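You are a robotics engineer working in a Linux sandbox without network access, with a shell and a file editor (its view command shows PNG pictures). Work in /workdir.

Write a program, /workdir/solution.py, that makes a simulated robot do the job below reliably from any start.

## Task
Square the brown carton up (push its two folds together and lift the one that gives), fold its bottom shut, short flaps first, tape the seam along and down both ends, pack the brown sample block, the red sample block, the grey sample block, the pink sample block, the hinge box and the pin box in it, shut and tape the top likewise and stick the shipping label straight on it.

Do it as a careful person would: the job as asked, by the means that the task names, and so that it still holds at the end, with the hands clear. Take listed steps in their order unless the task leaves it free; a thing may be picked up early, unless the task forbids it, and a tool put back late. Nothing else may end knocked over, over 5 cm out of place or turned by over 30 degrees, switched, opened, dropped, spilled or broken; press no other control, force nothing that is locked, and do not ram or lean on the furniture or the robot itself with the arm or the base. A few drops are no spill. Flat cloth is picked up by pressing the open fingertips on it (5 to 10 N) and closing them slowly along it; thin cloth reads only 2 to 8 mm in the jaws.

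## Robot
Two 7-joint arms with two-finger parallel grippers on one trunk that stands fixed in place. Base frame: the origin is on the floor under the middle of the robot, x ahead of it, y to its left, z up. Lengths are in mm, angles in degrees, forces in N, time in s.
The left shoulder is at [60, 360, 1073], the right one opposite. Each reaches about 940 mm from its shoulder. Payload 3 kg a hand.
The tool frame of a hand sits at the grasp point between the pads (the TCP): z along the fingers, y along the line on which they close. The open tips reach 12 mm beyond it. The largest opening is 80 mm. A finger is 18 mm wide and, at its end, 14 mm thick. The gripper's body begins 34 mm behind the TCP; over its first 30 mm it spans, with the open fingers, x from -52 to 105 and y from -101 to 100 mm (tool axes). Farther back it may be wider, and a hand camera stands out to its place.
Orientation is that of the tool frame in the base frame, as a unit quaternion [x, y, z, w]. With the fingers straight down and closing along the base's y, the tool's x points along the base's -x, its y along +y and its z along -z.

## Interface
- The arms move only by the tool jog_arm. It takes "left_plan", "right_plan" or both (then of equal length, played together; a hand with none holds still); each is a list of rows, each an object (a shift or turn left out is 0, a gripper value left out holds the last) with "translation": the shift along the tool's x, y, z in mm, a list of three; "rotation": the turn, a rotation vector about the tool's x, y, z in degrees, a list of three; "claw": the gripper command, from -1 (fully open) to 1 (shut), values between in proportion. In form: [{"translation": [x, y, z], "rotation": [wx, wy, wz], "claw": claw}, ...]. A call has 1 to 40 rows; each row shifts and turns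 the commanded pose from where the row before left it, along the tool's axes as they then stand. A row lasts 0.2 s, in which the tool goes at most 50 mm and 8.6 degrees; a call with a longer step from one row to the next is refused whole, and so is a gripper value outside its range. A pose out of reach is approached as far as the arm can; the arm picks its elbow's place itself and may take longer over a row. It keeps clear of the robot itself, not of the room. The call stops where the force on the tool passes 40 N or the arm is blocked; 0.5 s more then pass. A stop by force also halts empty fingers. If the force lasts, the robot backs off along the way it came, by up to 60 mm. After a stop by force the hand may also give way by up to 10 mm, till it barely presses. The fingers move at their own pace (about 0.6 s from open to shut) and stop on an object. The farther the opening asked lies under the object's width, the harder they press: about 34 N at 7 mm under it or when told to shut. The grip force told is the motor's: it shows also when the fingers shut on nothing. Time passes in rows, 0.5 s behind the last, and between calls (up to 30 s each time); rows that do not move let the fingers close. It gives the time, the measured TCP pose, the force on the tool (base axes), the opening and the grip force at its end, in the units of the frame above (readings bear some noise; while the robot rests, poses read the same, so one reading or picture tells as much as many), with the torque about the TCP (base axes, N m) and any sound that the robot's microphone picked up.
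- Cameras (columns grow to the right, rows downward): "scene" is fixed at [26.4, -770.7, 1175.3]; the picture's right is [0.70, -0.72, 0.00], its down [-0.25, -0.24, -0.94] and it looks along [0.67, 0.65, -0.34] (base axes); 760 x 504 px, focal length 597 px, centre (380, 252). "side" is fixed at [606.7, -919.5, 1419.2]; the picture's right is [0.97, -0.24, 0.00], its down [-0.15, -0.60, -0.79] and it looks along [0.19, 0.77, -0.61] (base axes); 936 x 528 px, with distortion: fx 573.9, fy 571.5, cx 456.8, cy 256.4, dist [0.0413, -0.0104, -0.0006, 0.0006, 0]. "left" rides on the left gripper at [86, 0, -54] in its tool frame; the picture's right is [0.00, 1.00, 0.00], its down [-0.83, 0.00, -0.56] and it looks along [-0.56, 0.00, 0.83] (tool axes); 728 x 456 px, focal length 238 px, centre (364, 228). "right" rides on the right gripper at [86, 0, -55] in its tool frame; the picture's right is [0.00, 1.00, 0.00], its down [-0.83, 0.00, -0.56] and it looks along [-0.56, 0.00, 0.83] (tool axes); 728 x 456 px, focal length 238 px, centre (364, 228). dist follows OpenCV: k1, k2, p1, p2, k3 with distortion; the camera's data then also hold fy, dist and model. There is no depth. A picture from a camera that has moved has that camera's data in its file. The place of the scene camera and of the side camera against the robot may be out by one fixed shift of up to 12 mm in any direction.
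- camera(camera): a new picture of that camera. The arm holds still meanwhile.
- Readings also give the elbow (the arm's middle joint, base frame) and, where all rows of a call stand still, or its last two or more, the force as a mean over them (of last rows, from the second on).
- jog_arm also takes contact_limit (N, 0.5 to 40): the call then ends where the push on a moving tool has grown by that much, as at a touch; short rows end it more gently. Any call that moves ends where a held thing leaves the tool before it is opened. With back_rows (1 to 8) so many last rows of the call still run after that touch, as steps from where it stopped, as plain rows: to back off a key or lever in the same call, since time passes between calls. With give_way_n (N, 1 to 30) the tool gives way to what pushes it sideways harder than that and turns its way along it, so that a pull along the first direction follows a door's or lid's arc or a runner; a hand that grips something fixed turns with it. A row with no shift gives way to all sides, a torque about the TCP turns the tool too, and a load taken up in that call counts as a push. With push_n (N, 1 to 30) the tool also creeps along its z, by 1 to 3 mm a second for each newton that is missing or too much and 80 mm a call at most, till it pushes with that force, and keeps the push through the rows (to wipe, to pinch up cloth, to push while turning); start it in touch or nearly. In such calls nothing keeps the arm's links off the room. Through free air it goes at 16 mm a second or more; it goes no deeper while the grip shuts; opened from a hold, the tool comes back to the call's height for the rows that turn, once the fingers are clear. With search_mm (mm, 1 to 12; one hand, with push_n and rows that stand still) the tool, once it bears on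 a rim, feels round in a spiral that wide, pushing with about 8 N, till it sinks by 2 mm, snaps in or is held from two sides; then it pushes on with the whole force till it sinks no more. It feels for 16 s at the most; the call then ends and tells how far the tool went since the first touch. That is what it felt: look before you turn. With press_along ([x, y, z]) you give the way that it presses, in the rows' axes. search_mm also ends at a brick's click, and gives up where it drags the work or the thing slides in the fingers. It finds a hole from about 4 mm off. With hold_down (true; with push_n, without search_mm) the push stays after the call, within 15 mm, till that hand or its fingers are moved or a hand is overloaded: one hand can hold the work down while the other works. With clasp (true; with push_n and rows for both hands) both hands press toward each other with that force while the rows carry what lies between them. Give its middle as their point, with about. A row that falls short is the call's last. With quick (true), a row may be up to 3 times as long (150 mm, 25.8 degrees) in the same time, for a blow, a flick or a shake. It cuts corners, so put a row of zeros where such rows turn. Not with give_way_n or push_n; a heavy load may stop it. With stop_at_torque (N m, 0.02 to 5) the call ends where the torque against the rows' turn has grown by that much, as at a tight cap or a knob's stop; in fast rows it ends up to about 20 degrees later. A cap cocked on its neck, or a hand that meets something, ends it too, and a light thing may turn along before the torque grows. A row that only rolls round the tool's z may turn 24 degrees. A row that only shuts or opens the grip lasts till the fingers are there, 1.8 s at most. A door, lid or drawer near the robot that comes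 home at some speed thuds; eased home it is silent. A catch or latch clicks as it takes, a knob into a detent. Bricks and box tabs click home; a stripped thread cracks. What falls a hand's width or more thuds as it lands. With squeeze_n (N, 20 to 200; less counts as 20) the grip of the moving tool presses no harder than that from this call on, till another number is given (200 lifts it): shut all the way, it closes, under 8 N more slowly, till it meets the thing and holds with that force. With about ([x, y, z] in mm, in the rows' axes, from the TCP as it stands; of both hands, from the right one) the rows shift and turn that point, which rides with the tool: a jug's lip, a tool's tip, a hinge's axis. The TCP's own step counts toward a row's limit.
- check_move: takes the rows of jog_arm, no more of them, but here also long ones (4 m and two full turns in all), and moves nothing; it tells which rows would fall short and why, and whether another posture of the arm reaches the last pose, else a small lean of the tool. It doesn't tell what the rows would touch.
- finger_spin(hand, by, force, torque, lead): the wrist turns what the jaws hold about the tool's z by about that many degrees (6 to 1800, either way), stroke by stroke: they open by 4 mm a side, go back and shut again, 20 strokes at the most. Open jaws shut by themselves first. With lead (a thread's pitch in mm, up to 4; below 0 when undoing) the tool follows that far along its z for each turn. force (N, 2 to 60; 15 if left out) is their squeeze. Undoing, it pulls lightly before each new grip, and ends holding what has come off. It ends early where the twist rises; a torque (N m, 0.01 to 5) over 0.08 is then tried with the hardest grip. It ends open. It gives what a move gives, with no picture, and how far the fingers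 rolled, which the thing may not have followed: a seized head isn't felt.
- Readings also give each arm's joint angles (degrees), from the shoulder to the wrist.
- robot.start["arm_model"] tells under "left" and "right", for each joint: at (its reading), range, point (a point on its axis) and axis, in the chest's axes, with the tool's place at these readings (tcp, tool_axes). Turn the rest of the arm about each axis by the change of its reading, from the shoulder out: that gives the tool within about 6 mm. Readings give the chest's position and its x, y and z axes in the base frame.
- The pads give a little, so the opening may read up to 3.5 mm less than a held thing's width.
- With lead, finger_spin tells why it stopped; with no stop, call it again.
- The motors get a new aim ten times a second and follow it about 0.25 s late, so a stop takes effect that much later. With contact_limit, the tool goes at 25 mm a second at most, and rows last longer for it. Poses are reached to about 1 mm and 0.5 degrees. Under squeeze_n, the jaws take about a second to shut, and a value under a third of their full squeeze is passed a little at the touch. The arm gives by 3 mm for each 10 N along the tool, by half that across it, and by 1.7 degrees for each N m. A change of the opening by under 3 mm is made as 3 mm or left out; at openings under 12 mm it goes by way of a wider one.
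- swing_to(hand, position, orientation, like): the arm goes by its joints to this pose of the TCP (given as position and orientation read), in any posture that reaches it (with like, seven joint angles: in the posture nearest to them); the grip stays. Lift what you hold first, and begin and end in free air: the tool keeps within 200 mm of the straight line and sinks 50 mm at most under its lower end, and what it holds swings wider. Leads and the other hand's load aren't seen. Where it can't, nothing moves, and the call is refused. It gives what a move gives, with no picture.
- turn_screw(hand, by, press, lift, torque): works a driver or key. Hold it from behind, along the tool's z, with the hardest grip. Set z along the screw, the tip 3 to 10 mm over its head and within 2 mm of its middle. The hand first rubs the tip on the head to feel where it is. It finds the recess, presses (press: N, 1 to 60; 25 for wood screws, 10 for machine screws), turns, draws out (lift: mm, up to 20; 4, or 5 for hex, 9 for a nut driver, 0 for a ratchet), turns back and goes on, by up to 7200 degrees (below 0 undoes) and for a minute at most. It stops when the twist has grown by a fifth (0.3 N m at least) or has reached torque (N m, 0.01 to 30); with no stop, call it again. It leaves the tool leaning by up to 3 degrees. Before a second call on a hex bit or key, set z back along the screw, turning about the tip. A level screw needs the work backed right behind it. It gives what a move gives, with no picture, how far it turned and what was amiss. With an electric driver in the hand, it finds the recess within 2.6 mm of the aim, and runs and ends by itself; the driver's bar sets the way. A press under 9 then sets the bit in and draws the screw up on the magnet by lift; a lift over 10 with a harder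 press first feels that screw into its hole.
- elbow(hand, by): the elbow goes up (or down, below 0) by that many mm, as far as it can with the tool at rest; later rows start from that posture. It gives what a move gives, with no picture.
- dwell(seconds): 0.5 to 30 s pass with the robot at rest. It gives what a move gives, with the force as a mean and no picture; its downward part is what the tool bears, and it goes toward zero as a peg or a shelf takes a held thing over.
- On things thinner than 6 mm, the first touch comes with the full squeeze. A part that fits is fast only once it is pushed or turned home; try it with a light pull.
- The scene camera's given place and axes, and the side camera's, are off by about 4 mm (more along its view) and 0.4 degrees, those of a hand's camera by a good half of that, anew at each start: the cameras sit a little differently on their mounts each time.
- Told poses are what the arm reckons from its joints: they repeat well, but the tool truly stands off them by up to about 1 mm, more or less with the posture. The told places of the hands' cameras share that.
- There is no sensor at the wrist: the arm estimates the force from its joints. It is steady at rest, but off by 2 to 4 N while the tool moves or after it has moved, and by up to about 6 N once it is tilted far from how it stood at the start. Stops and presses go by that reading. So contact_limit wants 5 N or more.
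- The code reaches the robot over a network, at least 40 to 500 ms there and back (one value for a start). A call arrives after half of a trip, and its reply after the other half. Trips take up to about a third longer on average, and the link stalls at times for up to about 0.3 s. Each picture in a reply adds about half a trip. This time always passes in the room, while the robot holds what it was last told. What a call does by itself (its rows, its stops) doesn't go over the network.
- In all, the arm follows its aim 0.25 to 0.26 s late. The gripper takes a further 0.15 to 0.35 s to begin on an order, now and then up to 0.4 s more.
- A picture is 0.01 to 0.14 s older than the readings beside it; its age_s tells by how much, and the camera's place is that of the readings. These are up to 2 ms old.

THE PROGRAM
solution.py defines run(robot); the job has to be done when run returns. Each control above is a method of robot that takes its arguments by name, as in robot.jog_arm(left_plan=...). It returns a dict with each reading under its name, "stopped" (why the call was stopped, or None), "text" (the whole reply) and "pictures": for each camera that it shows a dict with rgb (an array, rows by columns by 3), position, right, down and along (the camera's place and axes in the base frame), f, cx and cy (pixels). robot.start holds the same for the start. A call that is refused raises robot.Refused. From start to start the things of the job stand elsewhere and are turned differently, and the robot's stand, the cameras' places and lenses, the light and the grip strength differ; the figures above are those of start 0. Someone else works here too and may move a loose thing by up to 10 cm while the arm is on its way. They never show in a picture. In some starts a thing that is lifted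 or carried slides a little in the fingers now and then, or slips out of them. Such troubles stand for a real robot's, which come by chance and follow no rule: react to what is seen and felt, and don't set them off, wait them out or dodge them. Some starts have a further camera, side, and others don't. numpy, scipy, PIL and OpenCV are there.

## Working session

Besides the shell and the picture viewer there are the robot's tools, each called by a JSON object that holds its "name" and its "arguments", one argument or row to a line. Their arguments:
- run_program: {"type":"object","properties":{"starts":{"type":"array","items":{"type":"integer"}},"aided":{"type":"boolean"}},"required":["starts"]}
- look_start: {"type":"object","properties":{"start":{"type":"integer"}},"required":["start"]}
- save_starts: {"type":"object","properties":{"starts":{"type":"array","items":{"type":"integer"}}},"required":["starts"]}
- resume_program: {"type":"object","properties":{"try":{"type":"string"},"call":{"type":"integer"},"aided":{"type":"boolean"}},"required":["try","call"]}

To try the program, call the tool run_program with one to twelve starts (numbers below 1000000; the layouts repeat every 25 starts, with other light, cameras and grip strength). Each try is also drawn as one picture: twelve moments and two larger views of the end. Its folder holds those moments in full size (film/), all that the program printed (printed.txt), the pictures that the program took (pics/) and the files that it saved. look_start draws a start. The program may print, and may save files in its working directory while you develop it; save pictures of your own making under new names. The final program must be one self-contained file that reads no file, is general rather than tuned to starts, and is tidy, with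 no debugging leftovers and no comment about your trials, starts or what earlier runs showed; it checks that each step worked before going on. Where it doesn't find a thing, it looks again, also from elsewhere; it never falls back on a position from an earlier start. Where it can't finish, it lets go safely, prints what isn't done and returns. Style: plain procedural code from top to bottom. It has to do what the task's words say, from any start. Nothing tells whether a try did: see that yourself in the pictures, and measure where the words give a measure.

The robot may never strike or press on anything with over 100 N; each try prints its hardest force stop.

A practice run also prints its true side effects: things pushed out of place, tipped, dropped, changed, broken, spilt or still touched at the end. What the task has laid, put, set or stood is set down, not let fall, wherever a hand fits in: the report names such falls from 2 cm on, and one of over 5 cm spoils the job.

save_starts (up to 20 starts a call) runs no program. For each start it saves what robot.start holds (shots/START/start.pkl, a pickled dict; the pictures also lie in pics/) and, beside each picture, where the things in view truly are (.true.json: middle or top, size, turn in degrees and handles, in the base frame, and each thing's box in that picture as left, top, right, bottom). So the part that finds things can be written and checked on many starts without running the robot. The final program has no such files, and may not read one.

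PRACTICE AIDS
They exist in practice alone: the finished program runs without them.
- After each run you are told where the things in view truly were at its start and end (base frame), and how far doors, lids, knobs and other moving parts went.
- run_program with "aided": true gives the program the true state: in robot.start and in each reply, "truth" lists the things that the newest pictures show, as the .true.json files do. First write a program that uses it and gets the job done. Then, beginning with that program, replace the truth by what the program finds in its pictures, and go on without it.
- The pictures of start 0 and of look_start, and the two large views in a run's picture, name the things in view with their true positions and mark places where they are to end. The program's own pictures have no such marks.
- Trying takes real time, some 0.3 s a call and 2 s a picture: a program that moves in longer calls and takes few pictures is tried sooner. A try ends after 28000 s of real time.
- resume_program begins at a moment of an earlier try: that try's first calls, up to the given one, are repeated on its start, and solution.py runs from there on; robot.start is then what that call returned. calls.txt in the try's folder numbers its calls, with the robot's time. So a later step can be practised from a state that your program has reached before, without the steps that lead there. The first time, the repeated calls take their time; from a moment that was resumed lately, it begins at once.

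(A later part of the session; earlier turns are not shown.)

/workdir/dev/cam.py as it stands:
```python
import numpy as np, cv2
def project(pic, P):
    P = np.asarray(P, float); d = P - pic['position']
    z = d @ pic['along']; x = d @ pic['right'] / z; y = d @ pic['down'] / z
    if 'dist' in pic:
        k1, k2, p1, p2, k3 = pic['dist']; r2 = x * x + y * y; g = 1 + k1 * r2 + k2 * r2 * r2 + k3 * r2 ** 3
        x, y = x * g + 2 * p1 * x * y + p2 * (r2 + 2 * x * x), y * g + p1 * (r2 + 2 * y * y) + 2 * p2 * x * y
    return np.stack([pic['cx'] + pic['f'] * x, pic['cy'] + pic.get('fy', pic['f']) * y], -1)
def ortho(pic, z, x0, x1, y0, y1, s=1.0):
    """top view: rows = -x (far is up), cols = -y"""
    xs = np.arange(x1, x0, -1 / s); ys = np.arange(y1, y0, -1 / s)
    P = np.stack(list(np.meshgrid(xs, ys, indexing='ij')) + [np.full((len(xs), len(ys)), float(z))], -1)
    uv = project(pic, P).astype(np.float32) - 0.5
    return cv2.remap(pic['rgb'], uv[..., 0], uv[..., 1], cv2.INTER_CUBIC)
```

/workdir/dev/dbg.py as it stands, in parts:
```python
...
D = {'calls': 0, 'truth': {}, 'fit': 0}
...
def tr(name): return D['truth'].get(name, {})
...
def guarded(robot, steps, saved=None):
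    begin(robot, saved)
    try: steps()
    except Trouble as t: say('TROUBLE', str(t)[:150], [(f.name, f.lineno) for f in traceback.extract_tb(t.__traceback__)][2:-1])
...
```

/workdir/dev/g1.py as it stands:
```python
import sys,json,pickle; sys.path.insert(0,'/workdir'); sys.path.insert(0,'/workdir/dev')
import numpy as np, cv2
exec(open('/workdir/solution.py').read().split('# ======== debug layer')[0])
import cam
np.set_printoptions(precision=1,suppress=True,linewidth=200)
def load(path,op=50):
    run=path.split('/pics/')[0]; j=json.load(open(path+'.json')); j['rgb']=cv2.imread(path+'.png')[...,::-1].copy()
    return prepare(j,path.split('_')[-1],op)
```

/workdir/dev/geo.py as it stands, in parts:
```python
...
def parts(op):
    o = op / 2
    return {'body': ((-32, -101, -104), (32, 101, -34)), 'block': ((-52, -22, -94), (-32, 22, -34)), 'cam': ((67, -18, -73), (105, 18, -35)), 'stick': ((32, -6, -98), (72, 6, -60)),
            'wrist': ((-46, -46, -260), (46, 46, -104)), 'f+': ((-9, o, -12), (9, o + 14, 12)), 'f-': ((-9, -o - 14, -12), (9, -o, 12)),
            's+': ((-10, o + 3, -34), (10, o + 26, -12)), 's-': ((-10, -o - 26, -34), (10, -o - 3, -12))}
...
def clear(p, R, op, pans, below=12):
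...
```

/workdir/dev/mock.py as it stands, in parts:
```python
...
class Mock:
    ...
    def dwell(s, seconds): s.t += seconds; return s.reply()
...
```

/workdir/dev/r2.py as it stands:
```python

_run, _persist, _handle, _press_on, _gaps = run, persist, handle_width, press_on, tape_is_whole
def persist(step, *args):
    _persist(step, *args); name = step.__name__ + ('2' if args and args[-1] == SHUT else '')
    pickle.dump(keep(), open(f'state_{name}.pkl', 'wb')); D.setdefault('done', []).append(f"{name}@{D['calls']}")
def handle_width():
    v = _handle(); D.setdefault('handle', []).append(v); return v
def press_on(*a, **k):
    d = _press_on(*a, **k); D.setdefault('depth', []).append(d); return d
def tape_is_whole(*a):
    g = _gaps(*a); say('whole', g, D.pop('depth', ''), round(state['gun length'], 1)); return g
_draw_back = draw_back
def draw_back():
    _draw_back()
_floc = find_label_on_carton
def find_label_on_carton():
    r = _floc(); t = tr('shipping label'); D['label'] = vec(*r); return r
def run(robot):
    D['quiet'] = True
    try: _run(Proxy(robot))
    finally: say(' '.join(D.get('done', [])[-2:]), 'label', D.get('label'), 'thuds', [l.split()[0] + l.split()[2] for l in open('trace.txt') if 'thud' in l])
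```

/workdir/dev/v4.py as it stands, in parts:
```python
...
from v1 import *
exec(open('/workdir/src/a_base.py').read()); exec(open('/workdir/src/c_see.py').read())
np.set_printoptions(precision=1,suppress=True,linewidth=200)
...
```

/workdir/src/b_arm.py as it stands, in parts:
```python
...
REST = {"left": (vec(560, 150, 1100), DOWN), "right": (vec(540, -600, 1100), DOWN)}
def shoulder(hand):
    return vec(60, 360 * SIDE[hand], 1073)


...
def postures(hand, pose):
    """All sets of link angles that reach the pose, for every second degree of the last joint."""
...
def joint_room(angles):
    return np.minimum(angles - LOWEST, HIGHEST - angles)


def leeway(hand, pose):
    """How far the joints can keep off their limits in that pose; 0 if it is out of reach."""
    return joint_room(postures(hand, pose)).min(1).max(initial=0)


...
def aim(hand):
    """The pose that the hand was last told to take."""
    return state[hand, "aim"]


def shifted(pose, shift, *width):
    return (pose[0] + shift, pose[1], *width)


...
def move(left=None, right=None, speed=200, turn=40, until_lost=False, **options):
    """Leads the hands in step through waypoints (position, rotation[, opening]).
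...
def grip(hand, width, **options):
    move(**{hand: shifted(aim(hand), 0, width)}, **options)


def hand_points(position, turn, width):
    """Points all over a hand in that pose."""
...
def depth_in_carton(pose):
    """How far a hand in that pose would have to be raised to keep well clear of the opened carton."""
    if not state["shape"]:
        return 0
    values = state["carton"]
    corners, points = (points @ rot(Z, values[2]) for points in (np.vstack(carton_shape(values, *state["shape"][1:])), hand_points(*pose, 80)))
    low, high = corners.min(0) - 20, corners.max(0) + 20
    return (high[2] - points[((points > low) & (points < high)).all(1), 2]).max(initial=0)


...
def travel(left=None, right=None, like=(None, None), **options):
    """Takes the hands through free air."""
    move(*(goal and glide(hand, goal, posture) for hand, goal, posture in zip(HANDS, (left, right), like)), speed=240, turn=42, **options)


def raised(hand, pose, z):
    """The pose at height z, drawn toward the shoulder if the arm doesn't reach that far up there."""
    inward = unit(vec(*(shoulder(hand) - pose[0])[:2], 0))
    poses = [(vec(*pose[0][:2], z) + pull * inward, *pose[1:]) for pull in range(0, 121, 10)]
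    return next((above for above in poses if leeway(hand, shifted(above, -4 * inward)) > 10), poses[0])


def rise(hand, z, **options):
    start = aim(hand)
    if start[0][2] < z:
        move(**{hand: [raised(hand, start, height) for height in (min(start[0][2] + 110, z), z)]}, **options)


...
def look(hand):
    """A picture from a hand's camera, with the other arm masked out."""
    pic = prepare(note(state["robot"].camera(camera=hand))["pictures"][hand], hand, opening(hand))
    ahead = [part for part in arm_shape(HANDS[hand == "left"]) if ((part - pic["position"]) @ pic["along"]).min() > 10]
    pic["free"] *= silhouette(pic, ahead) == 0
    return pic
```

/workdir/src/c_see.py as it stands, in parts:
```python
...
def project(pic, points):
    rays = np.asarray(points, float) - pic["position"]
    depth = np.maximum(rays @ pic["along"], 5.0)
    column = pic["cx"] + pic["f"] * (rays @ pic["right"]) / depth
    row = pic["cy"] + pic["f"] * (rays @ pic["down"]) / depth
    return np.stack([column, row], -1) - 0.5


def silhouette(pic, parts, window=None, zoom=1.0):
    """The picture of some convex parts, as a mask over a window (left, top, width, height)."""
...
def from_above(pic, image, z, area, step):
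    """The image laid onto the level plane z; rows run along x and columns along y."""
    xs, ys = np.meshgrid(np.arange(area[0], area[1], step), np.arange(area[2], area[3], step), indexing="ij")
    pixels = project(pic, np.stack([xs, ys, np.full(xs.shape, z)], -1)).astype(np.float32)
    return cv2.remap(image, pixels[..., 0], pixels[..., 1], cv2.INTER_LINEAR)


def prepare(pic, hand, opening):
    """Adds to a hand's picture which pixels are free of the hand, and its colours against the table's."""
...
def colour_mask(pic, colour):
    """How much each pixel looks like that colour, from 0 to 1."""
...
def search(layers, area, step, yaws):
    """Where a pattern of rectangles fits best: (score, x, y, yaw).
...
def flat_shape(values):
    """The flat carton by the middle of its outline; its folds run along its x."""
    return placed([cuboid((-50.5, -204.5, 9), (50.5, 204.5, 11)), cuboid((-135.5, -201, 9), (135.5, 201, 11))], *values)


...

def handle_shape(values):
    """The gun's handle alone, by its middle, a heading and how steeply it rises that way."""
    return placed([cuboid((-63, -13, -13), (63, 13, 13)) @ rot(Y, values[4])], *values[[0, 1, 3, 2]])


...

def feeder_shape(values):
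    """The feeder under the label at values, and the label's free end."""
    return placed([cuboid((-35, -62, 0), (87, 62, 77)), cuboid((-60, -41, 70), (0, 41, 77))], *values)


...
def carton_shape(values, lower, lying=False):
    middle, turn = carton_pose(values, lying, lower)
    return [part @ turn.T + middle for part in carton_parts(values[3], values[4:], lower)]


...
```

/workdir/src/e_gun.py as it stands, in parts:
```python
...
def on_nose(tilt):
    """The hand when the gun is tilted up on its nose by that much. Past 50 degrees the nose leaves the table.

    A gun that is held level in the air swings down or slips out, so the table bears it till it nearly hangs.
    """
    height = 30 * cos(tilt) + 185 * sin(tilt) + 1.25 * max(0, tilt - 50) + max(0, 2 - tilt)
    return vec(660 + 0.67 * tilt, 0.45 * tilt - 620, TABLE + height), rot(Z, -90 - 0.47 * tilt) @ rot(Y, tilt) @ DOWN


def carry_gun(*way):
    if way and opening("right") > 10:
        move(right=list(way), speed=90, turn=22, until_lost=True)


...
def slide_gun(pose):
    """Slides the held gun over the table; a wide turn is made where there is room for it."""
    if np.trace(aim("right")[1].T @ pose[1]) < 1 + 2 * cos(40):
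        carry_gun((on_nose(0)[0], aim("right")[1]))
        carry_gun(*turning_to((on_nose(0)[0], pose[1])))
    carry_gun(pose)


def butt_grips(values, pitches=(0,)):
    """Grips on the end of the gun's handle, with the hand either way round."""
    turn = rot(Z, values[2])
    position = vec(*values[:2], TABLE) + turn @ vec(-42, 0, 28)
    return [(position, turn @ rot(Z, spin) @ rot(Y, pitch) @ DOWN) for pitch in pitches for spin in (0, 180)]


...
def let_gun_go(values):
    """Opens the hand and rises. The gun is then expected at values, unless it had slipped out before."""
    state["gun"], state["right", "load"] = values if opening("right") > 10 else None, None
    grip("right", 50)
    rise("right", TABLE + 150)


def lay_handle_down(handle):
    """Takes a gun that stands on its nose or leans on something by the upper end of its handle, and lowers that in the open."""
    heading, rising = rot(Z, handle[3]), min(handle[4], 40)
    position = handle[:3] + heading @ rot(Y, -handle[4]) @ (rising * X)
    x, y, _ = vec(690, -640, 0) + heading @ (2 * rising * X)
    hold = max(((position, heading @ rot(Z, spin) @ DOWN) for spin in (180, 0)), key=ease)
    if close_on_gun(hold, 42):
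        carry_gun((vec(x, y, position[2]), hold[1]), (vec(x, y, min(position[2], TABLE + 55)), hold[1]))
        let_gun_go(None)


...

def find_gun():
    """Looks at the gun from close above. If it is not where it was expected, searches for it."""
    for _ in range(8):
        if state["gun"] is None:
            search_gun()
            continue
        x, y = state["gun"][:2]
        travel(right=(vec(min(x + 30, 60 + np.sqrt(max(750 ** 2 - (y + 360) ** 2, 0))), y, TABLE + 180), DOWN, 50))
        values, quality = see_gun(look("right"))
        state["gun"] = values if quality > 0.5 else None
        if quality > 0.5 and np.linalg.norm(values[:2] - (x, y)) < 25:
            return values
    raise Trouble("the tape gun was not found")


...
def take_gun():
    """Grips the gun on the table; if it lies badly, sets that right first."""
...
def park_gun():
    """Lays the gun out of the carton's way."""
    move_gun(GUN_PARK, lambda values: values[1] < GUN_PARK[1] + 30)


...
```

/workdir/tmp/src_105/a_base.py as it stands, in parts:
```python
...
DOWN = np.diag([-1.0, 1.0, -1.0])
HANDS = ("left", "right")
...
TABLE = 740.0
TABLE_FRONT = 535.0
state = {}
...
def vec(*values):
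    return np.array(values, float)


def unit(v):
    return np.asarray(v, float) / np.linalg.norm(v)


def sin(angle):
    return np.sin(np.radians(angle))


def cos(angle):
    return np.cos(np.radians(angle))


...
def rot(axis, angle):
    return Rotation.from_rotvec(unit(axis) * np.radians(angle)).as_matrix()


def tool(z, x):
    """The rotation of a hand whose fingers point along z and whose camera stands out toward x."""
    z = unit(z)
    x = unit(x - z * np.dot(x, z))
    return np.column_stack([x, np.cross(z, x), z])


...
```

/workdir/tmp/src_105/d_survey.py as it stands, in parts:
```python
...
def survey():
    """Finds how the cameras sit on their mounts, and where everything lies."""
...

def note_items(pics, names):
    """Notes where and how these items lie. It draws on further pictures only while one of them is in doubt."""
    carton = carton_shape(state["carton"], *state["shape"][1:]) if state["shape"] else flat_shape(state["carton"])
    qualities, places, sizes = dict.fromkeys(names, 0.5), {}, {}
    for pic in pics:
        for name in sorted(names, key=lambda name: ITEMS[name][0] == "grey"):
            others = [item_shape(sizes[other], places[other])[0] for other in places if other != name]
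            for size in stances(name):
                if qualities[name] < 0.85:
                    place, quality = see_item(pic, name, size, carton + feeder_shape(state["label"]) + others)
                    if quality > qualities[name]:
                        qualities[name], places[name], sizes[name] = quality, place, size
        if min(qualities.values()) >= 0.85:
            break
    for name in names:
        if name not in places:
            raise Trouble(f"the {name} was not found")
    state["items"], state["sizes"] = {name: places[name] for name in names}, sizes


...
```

```bash
cd /workdir && ls runs/107_start11 runs/107_start0 | head -40; cat > dev/hv.py <<'EOF'
exec(open('dev/g1.py').read())
import glob
rows=[]
for f in sys.argv[2:]:
    d=pickle.load(open(f,'rb')); state.update(d['state'])
    pics=[prepare(p,'right',50) for p in d['pics']]
    g=d['truth']; print(f, g.get('centre'), g.get('handles'), g.get('yaw'))
    ims=[]
    for p in pics:
        c=project(p,np.array([g['centre']]))[0]; x0=int(np.clip(c[0]-110,0,728-220)); y0=int(np.clip(c[1]-90,0,456-180))
        ims.append(cv2.resize(p['rgb'][y0:y0+180,x0:x0+220,::-1],None,fx=2,fy=2))
    rows.append(np.hstack(ims))
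cv2.imwrite(sys.argv[1],np.vstack(rows))
EOF
python dev/hv.py tmp/a.png $(ls runs/107_start11/handle*.pkl | head -2) $(ls runs/107_start0/handle*.pkl | head -1) $(ls runs/107_start10/handle*.pkl | head -1)
```

```text
runs/107_start0:
calls.txt
film
film.png
handle045.pkl
handle058.pkl
pics
printed.txt
solution.py
trace.txt

runs/107_start11:
calls.txt
film
film.png
handle033.pkl
handle045.pkl
handle053.pkl
handle064.pkl
handle075.pkl
pics
printed.txt
solution.py
trace.txt
runs/107_start11/handle033.pkl [820.0, -612.0, 806.0] [[908.0, -639.0, 831.0]] 163.0
runs/107_start11/handle045.pkl [820.0, -612.0, 806.0] [[908.0, -639.0, 831.0]] 163.0
runs/107_start0/handle045.pkl [768.0, -596.0, 767.0] [[860.0, -571.0, 761.0]] -155.0
runs/107_start10/handle045.pkl [788.0, -623.0, 789.0] [[863.0, -678.0, 772.0]] 144.0
```

View /workdir/tmp/a.png

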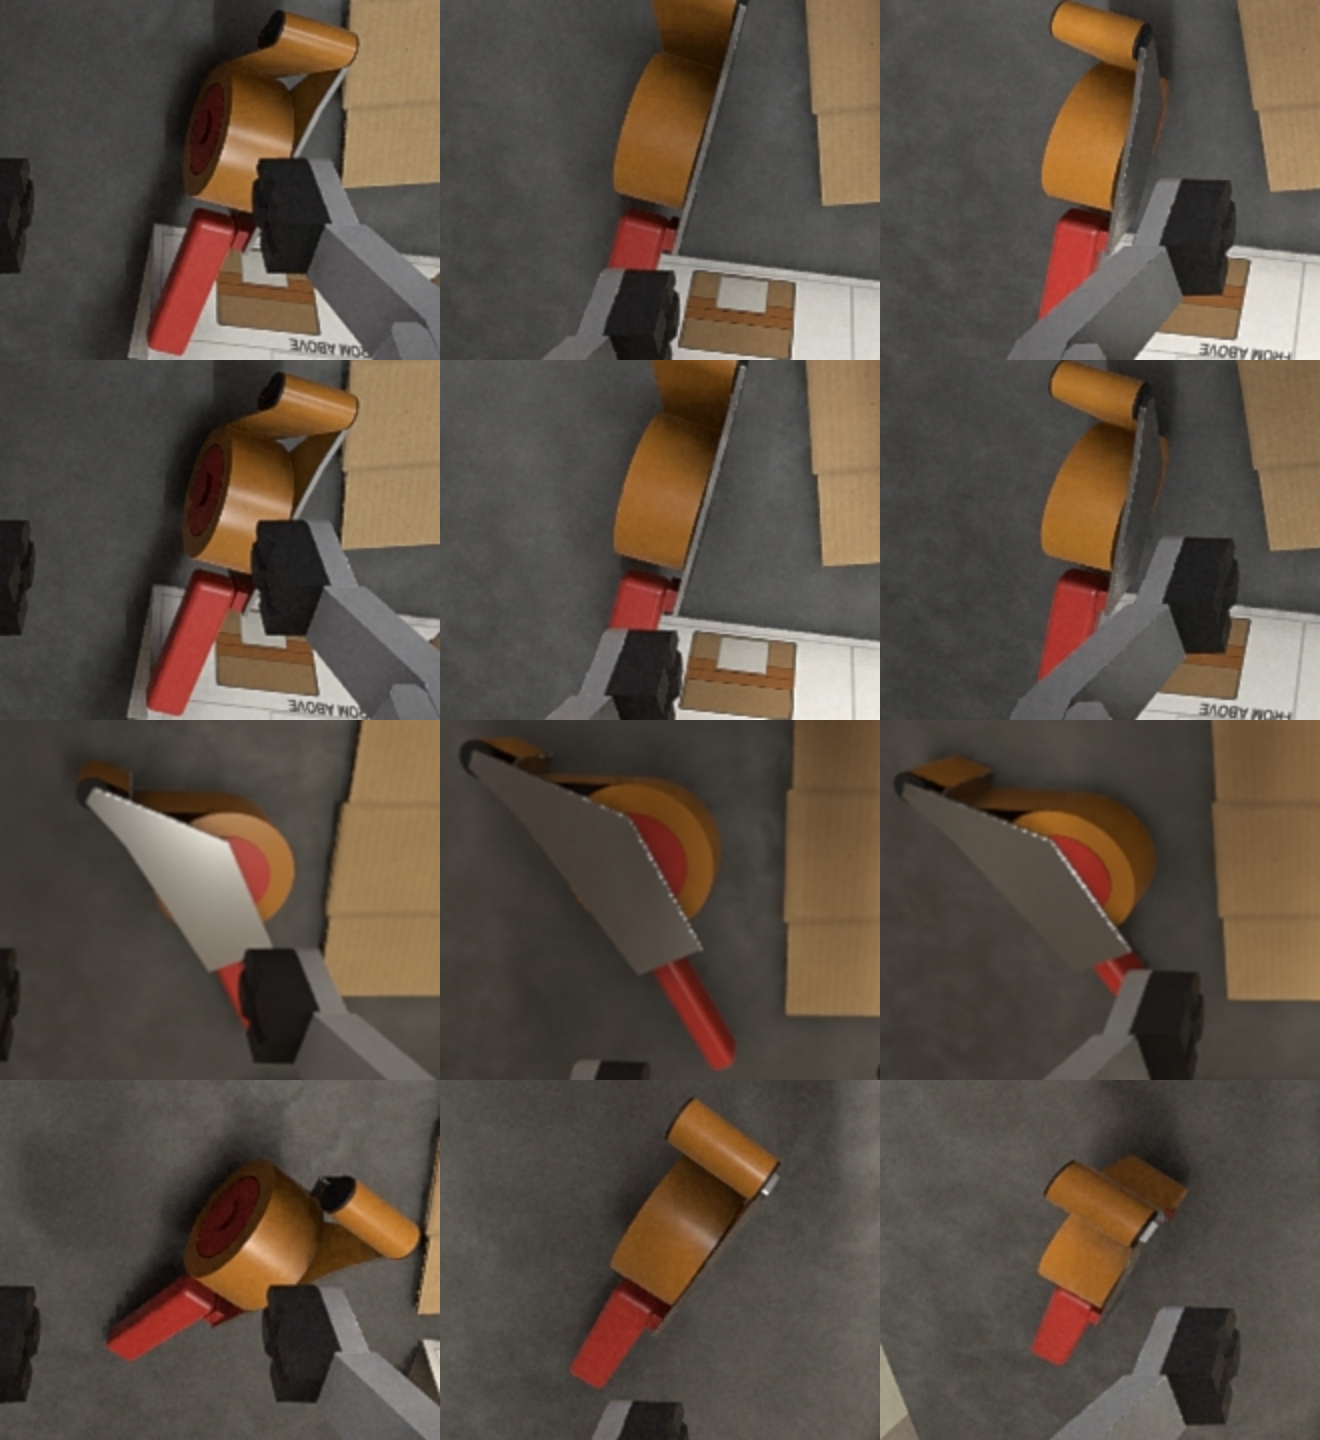

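```bash
cd /workdir && cat > dev/reach2.py <<'EOF'
exec(open('dev/g1.py').read())
for z in (770,795,850,970):
  for lean in (0,15,20,25):
    for az in (-10,-25):
        ds=[d for d in range(700,920,5) if leeway('right',(vec(60+d*cos(az),-360+d*sin(az),z), rot(Z,az)@rot(Y,-lean)@DOWN))>12]
        print(z,lean,az,max(ds),end=' | ')
  print()
for x in (720,690,660,630,600):
    p=on_nose(90); p=(vec(x,p[0][1],p[0][2]),p[1]); f=postures('right',p); print(x,int(leeway('right',p)), f[joint_room(f).min(1).argmax()])
EOF
python dev/reach2.py; grep -E "carry_gun|feel_gun" runs/105_start201/trace.txt | sed -E 's/F\[.*\] o/ o/' | cut -c1-150 | head -24; grep -h "leaflet" -r shots/*/pics/*scene*.true.json | head -0; python - <<'EOF'
import json,glob
for s in range(25):
    for f in glob.glob(f'/workdir/shots/{s}/**/*scene*.true.json',recursive=True)[:1]:
        d=json.load(open(f)); d=d if isinstance(d,list) else d.get('things',d)
        print(s,[(t['name'],t.get('centre'),t.get('size')) for t in d if t['name'] in('leaflet',) or 'stand' in t['name']], end=' ')
EOF
```

```text
770 0 -10 800 | 770 0 -25 800 | 770 15 -10 845 | 770 15 -25 845 | 770 20 -10 855 | 770 20 -25 855 | 770 25 -10 870 | 770 25 -25 870 | 
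795 0 -10 800 | 795 0 -25 800 | 795 15 -10 850 | 795 15 -25 850 | 795 20 -10 860 | 795 20 -25 860 | 795 25 -10 875 | 795 25 -25 875 | 
850 0 -10 805 | 850 0 -25 805 | 850 15 -10 855 | 850 15 -25 855 | 850 20 -10 870 | 850 20 -25 870 | 850 25 -10 880 | 850 25 -25 880 | 
970 0 -10 795 | 970 0 -25 795 | 970 15 -10 850 | 970 15 -25 850 | 970 20 -10 870 | 970 20 -25 870 | 970 25 -10 885 | 970 25 -25 885 | 
720 59 [-22.6  39.6 -15.1 -99.2 102.3  88.3  88. ]
690 61 [ -19.1   37.1  -20.8 -105.   102.8   84.6   86. ]
660 61 [ -16.4   34.8  -25.6 -110.4  102.4   81.5   84. ]
630 58 [ -14.    32.8  -29.9 -115.3  101.3   78.8   82. ]
600 54 [ -11.8   31.   -34.3 -119.8   99.8   76.2   80. ]
183 341.6 carry_gun [694, -598, 901]  o22.1 q[-33, 40, 1, 90, 53, 70, 53]  
184 344.6 carry_gun [720, -580, 974]  o22.1 q[-46, 40, 14, 99, 89, 79, 42]  
186 350.5 carry_gun [762, -380, 1143]  o22.1 q[-35, 20, 22, 106, 98, 67, 54]  
188 353.9 feel_gun_length [761, -380, 1112]  o22.1 q[-34, 22, 22, 107, 98, 67, 51] stopped in row 13 (right hand): the force on the tool changed by as
189 354.8 feel_gun_length [610, -207, 943]  o36.0 q[42, 40, 4, 91, -14, 20, 16]  
190 356.2 feel_gun_length [761, -380, 1132]  o22.1 q[-34, 20, 22, 107, 98, 67, 53]  
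226 442.8 carry_gun [693, -600, 895]  o22.1 q[-32, 40, 1, 90, 50, 69, 53]  
227 450.4 carry_gun [693, -762, 772]  o22.1 q[-34, 60, 2, 70, -2, 50, -32]  
433 827.1 carry_gun [702, -591, 932]  o22.1 q[-37, 39, 4, 93, 66, 74, 50]  
434 829.2 carry_gun [720, -580, 973]  o22.1 q[-45, 40, 12, 99, 90, 80, 42]  
436 834.7 carry_gun [757, -387, 1061]  o22.1 q[-36, 26, 22, 110, 102, 66, 44]  
438 838.0 feel_gun_length [757, -387, 1028]  o22.1 q[-35, 29, 22, 109, 102, 66, 40] stopped in row 13 (right hand): the force on the tool changed by a
439 838.9 feel_gun_length [615, -207, 859]  o36.1 q[38, 49, 8, 88, -22, 13, 19]  
440 840.3 feel_gun_length [756, -386, 1048]  o22.1 q[-35, 27, 22, 110, 102, 66, 42]  
476 926.6 carry_gun [685, -605, 868]  o22.1 q[-28, 40, -2, 91, 38, 63, 54]  
477 934.1 carry_gun [730, -718, 775]  o22.1 q[-32, 62, 6, 67, -6, 52, -44]  
0 [] 1 [] 2 [] 3 [] 4 [] 5 [] 6 [] 7 [] 8 [] 9 [] 10 [] 11 [] 12 [] 13 [] 14 [] 15 [] 16 [] 17 [] 18 [] 19 [] 20 [] 21 [] 22 [] 23 [] 24 [] 
```

```bash
cd /workdir && python - <<'EOF'
import re
s=open('src/c_see.py').read()
a=s.index('def handle_shape(values):'); b=s.index('def feeder_shape')
s=s[:a]+'''def see_roll(pics, hidden):
    """Finds the gun's roll of tape, however the gun lies, outside the hidden parts."""
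    area = (TABLE_FRONT - 15, 1000, -900, -340)
    masks = [np.maximum(colour_mask(pic, "brown"), colour_mask(pic, "red")) * pic["free"] * (silhouette(pic, hidden) == 0) for pic in pics]
    top = np.mean([from_above(pic, mask, TABLE + 55, area, 4) for pic, mask in zip(pics, masks)], axis=0)
    score, x, y, _ = search([(top, [(0.5, -25, 25, -25, 25), (0.5, -48, 48, -48, 48)])], area, 4, [0])
    return vec(x, y, TABLE), score


'''+s[b:]
open('src/c_see.py','w').write(s)

s=open('src/d_survey.py').read()
s=s.replace('''def note_items(pics, names):''','''def carton_as_seen():
    return carton_shape(state["carton"], *state["shape"][1:]) if state["shape"] else flat_shape(state["carton"])


def note_items(pics, names):''')
s=s.replace('''    carton = carton_shape(state["carton"], *state["shape"][1:]) if state["shape"] else flat_shape(state["carton"])
    qualities''','''    qualities''')
s=s.replace("carton + feeder_shape(state[\"label\"]) + others","carton_as_seen() + feeder_shape(state[\"label\"]) + others")
open('src/d_survey.py','w').write(s)

s=open('src/b_arm.py').read()
s=s.replace('''    values = state["carton"]
    corners, points = (points @ rot(Z, values[2]) for points in (np.vstack(carton_shape(values, *state["shape"][1:])), hand_points(*pose, 80)))''','''    corners, points = (points @ rot(Z, state["carton"][2]) for points in (np.vstack(carton_as_seen()), hand_points(*pose, 80)))''')
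open('src/b_arm.py','w').write(s)

s=open('src/e_gun.py').read()
s=s.replace("vec(660 + 0.67 * tilt, 0.45 * tilt - 620, TABLE + height)","vec(660, 0.45 * tilt - 620, TABLE + height)")
a=s.index('def lay_handle_down'); b=s.index('def find_gun')
s=s[:a]+'''def drag_gun(roll):
    """Presses the shut fingers on the roll of a gun that can't be gripped as it lies, and draws it into the open."""
    outward = unit((roll - shoulder("right")) * (1, 1, 0))
    turn = tool(outward * sin(20) - Z * cos(20), -outward)
    travel(right=raised("right", (roll, turn, 0), TABLE + 240))
    if move(right=[(roll + 130 * Z, turn), (roll + 25 * Z, turn)], contact_limit=8):
        pressed = shifted(aim("right"), -3 * Z)
        way = vec(660, -620, TABLE) - roll
        move(right=[pressed, shifted(pressed, 100 * unit(way if np.linalg.norm(way) > 60 else X))], speed=50)
    rise("right", TABLE + 240)


def search_gun():
    """Looks for the gun from high up. Drags it if it is too far, lies in no known way, or has stayed put since the last search."""
    rise("right", 1030)
    pics = []
    for x, y in ((640, -680), (740, -520), (660, -420)):
        travel(right=(vec(x, y, 1050), rot(Y, 15) @ DOWN, 50))
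        pics.append(look("right"))
    values, quality = max(map(see_gun, pics), key=lambda seen: seen[1])
    roll, certainty = see_roll(pics, carton_as_seen())
    moved, state["roll"] = np.linalg.norm(roll - state.get("roll", 0)) > 15, roll
    if moved and quality > 0.5 and max(map(ease, butt_grips(values))) > 20:
        state["gun"] = values
    elif certainty > 0.4:
        drag_gun(roll)


'''+s[b:]
open('src/e_gun.py','w').write(s)
EOF
cat > dev/hv2.py <<'EOF'
exec(open('dev/g1.py').read())
import glob
seen=[]
for f in sorted(glob.glob('runs/107*/handle*.pkl')):
    d=pickle.load(open(f,'rb')); state.clear(); state.update(d['state'])
    g=d['truth']
    if g.get('centre') in seen: continue
    seen.append(g.get('centre'))
    pics=[prepare(p,'right',50) for p in d['pics']]
    r,q=see_roll(pics,carton_as_seen())
    v,qq=max(map(see_gun,pics),key=lambda s:s[1])
    hub=None if v is None else v[:2]+(rot(Z,v[2])@vec(128,(26,-26,0)[int(v[3])],0))[:2]
    print(f[5:],g.get('centre'),g.get('handles'),g.get('yaw'),'roll',r[:2],round(q,2),'gun',v,round(qq,2),hub)
EOF
bash dev/mk.sh; python dev/hv2.py
```

```text
built 1906
107_start0/handle045.pkl [768.0, -596.0, 767.0] [[860.0, -571.0, 761.0]] -155.0 roll [ 712. -576.] 0.7 gun [ 864.2 -574.4 -153.1    1. ] 0.85 [ 738.3 -609. ]
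107_start0/handle058.pkl [774.0, -602.0, 768.0] [[866.0, -580.0, 761.0]] -156.0 roll [ 720. -580.] 0.7 gun [ 870.2 -580.6 -155.2    1. ] 0.85 [ 743.1 -610.8]
107_start10/handle045.pkl [788.0, -623.0, 789.0] [[863.0, -678.0, 772.0]] 144.0 roll [ 756. -608.] 0.85 gun [ 863.5 -679.6  142.6    2. ] 0.86 [ 761.8 -601.8]
107_start11/handle033.pkl [820.0, -612.0, 806.0] [[908.0, -639.0, 831.0]] 163.0 roll [ 772. -612.] 0.79 gun [ 926.6 -672.9  152.5    2. ] 1.0 [ 813.1 -613.9]
107_start13/handle045.pkl [829.0, -559.0, 770.0] [[884.0, -637.0, 771.0]] 114.0 roll [ 776. -528.] 0.78 gun [ 887.1 -637.4  115.6    0. ] 1.0 [ 808.4 -533.2]
107_start4/handle044.pkl [900.0, -662.0, 769.0] [[956.0, -739.0, 769.0]] 116.0 roll [ 852. -640.] 0.88 gun [ 956.2 -739.7  116.1    0. ] 1.0 [ 876.6 -636.2]
107_start6/handle045.pkl [677.0, -513.0, 769.0] [[677.0, -418.0, 769.0]] -101.0 roll [ 680. -548.] 0.93 gun [ 679.8 -418.7 -100.8    0. ] 1.0 [ 681.3 -549.3]
107_start6/handle082.pkl [806.0, -636.0, 767.0] [[900.0, -647.0, 761.0]] -176.0 roll [ 752. -592.] 0.69 gun [ 906.2 -648.2  183.3    1. ] 0.8 [ 776.9 -629.6]
107_start7/handle044.pkl [720.0, -500.0, 776.0] [[815.0, -504.0, 776.0]] 167.0 roll [ 896. -452.] 0.37 gun [ 817.  -503.4  167.9    0. ] 0.95 [ 686.4 -502. ]
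107_start7/handle092.pkl [822.0, -538.0, 769.0] [[909.0, -498.0, 769.0]] -166.0 roll [ 776. -588.] 0.51 gun [ 908.6 -496.7 -165.6    0. ] 0.98 [ 791.1 -553.8]
107_start8/handle044.pkl [810.0, -544.0, 773.0] [[905.0, -543.0, 775.0]] 171.0 roll [ 768. -588.] 0.29 gun [ 905.4 -540.1  171.8    0. ] 0.94 [ 775.  -547.5]
```

```bash
cd /workdir && python - <<'EOF'
s=open('src/e_gun.py').read()
a=s.index('    roll, certainty = see_roll'); b=s.index('def find_gun')
s=s[:a]+'''    roll = vec(*values[:2], TABLE) + rot(Z, values[2]) @ (128 * X) if quality > 0.5 else see_roll(pics, carton_as_seen())
    if roll is not None:
        moved, state["roll"] = np.linalg.norm(roll - state.get("roll", 0)) > 15, roll
        if moved and quality > 0.5 and max(map(ease, butt_grips(values))) > 20:
            state["gun"] = values
        else:
            drag_gun(roll)


'''+s[b:]
open('src/e_gun.py','w').write(s)
s=open('src/c_see.py').read()
s=s.replace("    return vec(x, y, TABLE), score\n","    return vec(x, y, TABLE) if score > 0.4 else None\n")
open('src/c_see.py','w').write(s)
EOF
cat > dev/x3.py <<'EOF'

LOG = []
def logged(name):
    f = globals()[name]
    def w(*a, **k):
        g = tr('red tape gun')
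        LOG.append(name[:6] + (str([round(x) for x in g['handles'][0]] + [round(g['yaw'])]).replace(' ', '') if name == 'drag_gun' and g else '')); return f(*a, **k)
    globals()[name] = w
for n in ('search_gun', 'drag_gun', 'draw_gun_near', 'turn_gun_over', 'tip_gun_over', 'see_roll'): logged(n)
def run(robot):
    def steps():
        for h in HANDS: state[h, 'load'] = None
        state['shape'] = None
        survey(); travel(left=REST['left']); park_gun()
        rng = np.random.default_rng(int(state['gun'][0] * 100))
        for k in range(6):
            take_gun(); slide_gun(on_nose(0))
            t = rng.choice([55, 70, 90, 90]); up = rng.uniform(0, 120) * (t == 90); f = rng.uniform(0, 0.6) * (up > 60)
            carry_gun(*map(on_nose, range(10, t + 1, 5)), shifted(on_nose(t), up * Z + f * vec(100, 0, 0)))
            grip('right', 27); state['robot'].dwell(seconds=1.5); let_gun_go(None)
            c = D['calls']; LOG.clear()
            try: persist(put_gun_back); r = 'ok'
            except Trouble as e: r = 'FAIL'
            g = tr('red tape gun'); print(k, t, round(up), round(f, 1), r, c, D['calls'] - c, ' '.join(LOG), g.get('handles') if r != 'ok' else '')
            if r != 'ok': break
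    guarded(robot, steps)
EOF
bash dev/mk.sh dbg.py r2.py && bash dev/dry.sh 13 3 | tail -3; bash dev/mk.sh dbg.py x3.py
python - <<'EOF'
import json,glob
out=[]
for s in range(25):
    for f in glob.glob(f'/workdir/shots/{s}/**/*scene*.true.json',recursive=True)[:1]:
        d=json.load(open(f)); d=d if isinstance(d,list) else d.get('things',d)
        out.append((s,[t['centre'][1] for t in d if t['name']=='brown carton']))
print(out)
EOF
```

```text
built 1996
   WARN ('bring_item', 1149) left limit [  -9.   37.   -9. -115.   12.  151. -162.] at [625. 165. 770.]
[404 794s] whole False [0, 0, 0, 0, 0] 175.0
The carton is packed, taped and labelled.
built 2001
[(0, [-205.0]), (1, [-328.0]), (2, [-205.0]), (3, [-241.0]), (4, [-205.0]), (5, [-156.0]), (6, [-138.0]), (7, [-285.0]), (8, [-297.0]), (9, [-239.0]), (10, [-150.0]), (11, [-242.0]), (12, [-267.0]), (13, [-123.0]), (14, [-205.0]), (15, [-183.0]), (16, [-105.0]), (17, [-156.0]), (18, [-165.0]), (19, [-205.0]), (20, [-155.0]), (21, [-155.0]), (22, [-205.0]), (23, [-216.0]), (24, [-155.0])]
```

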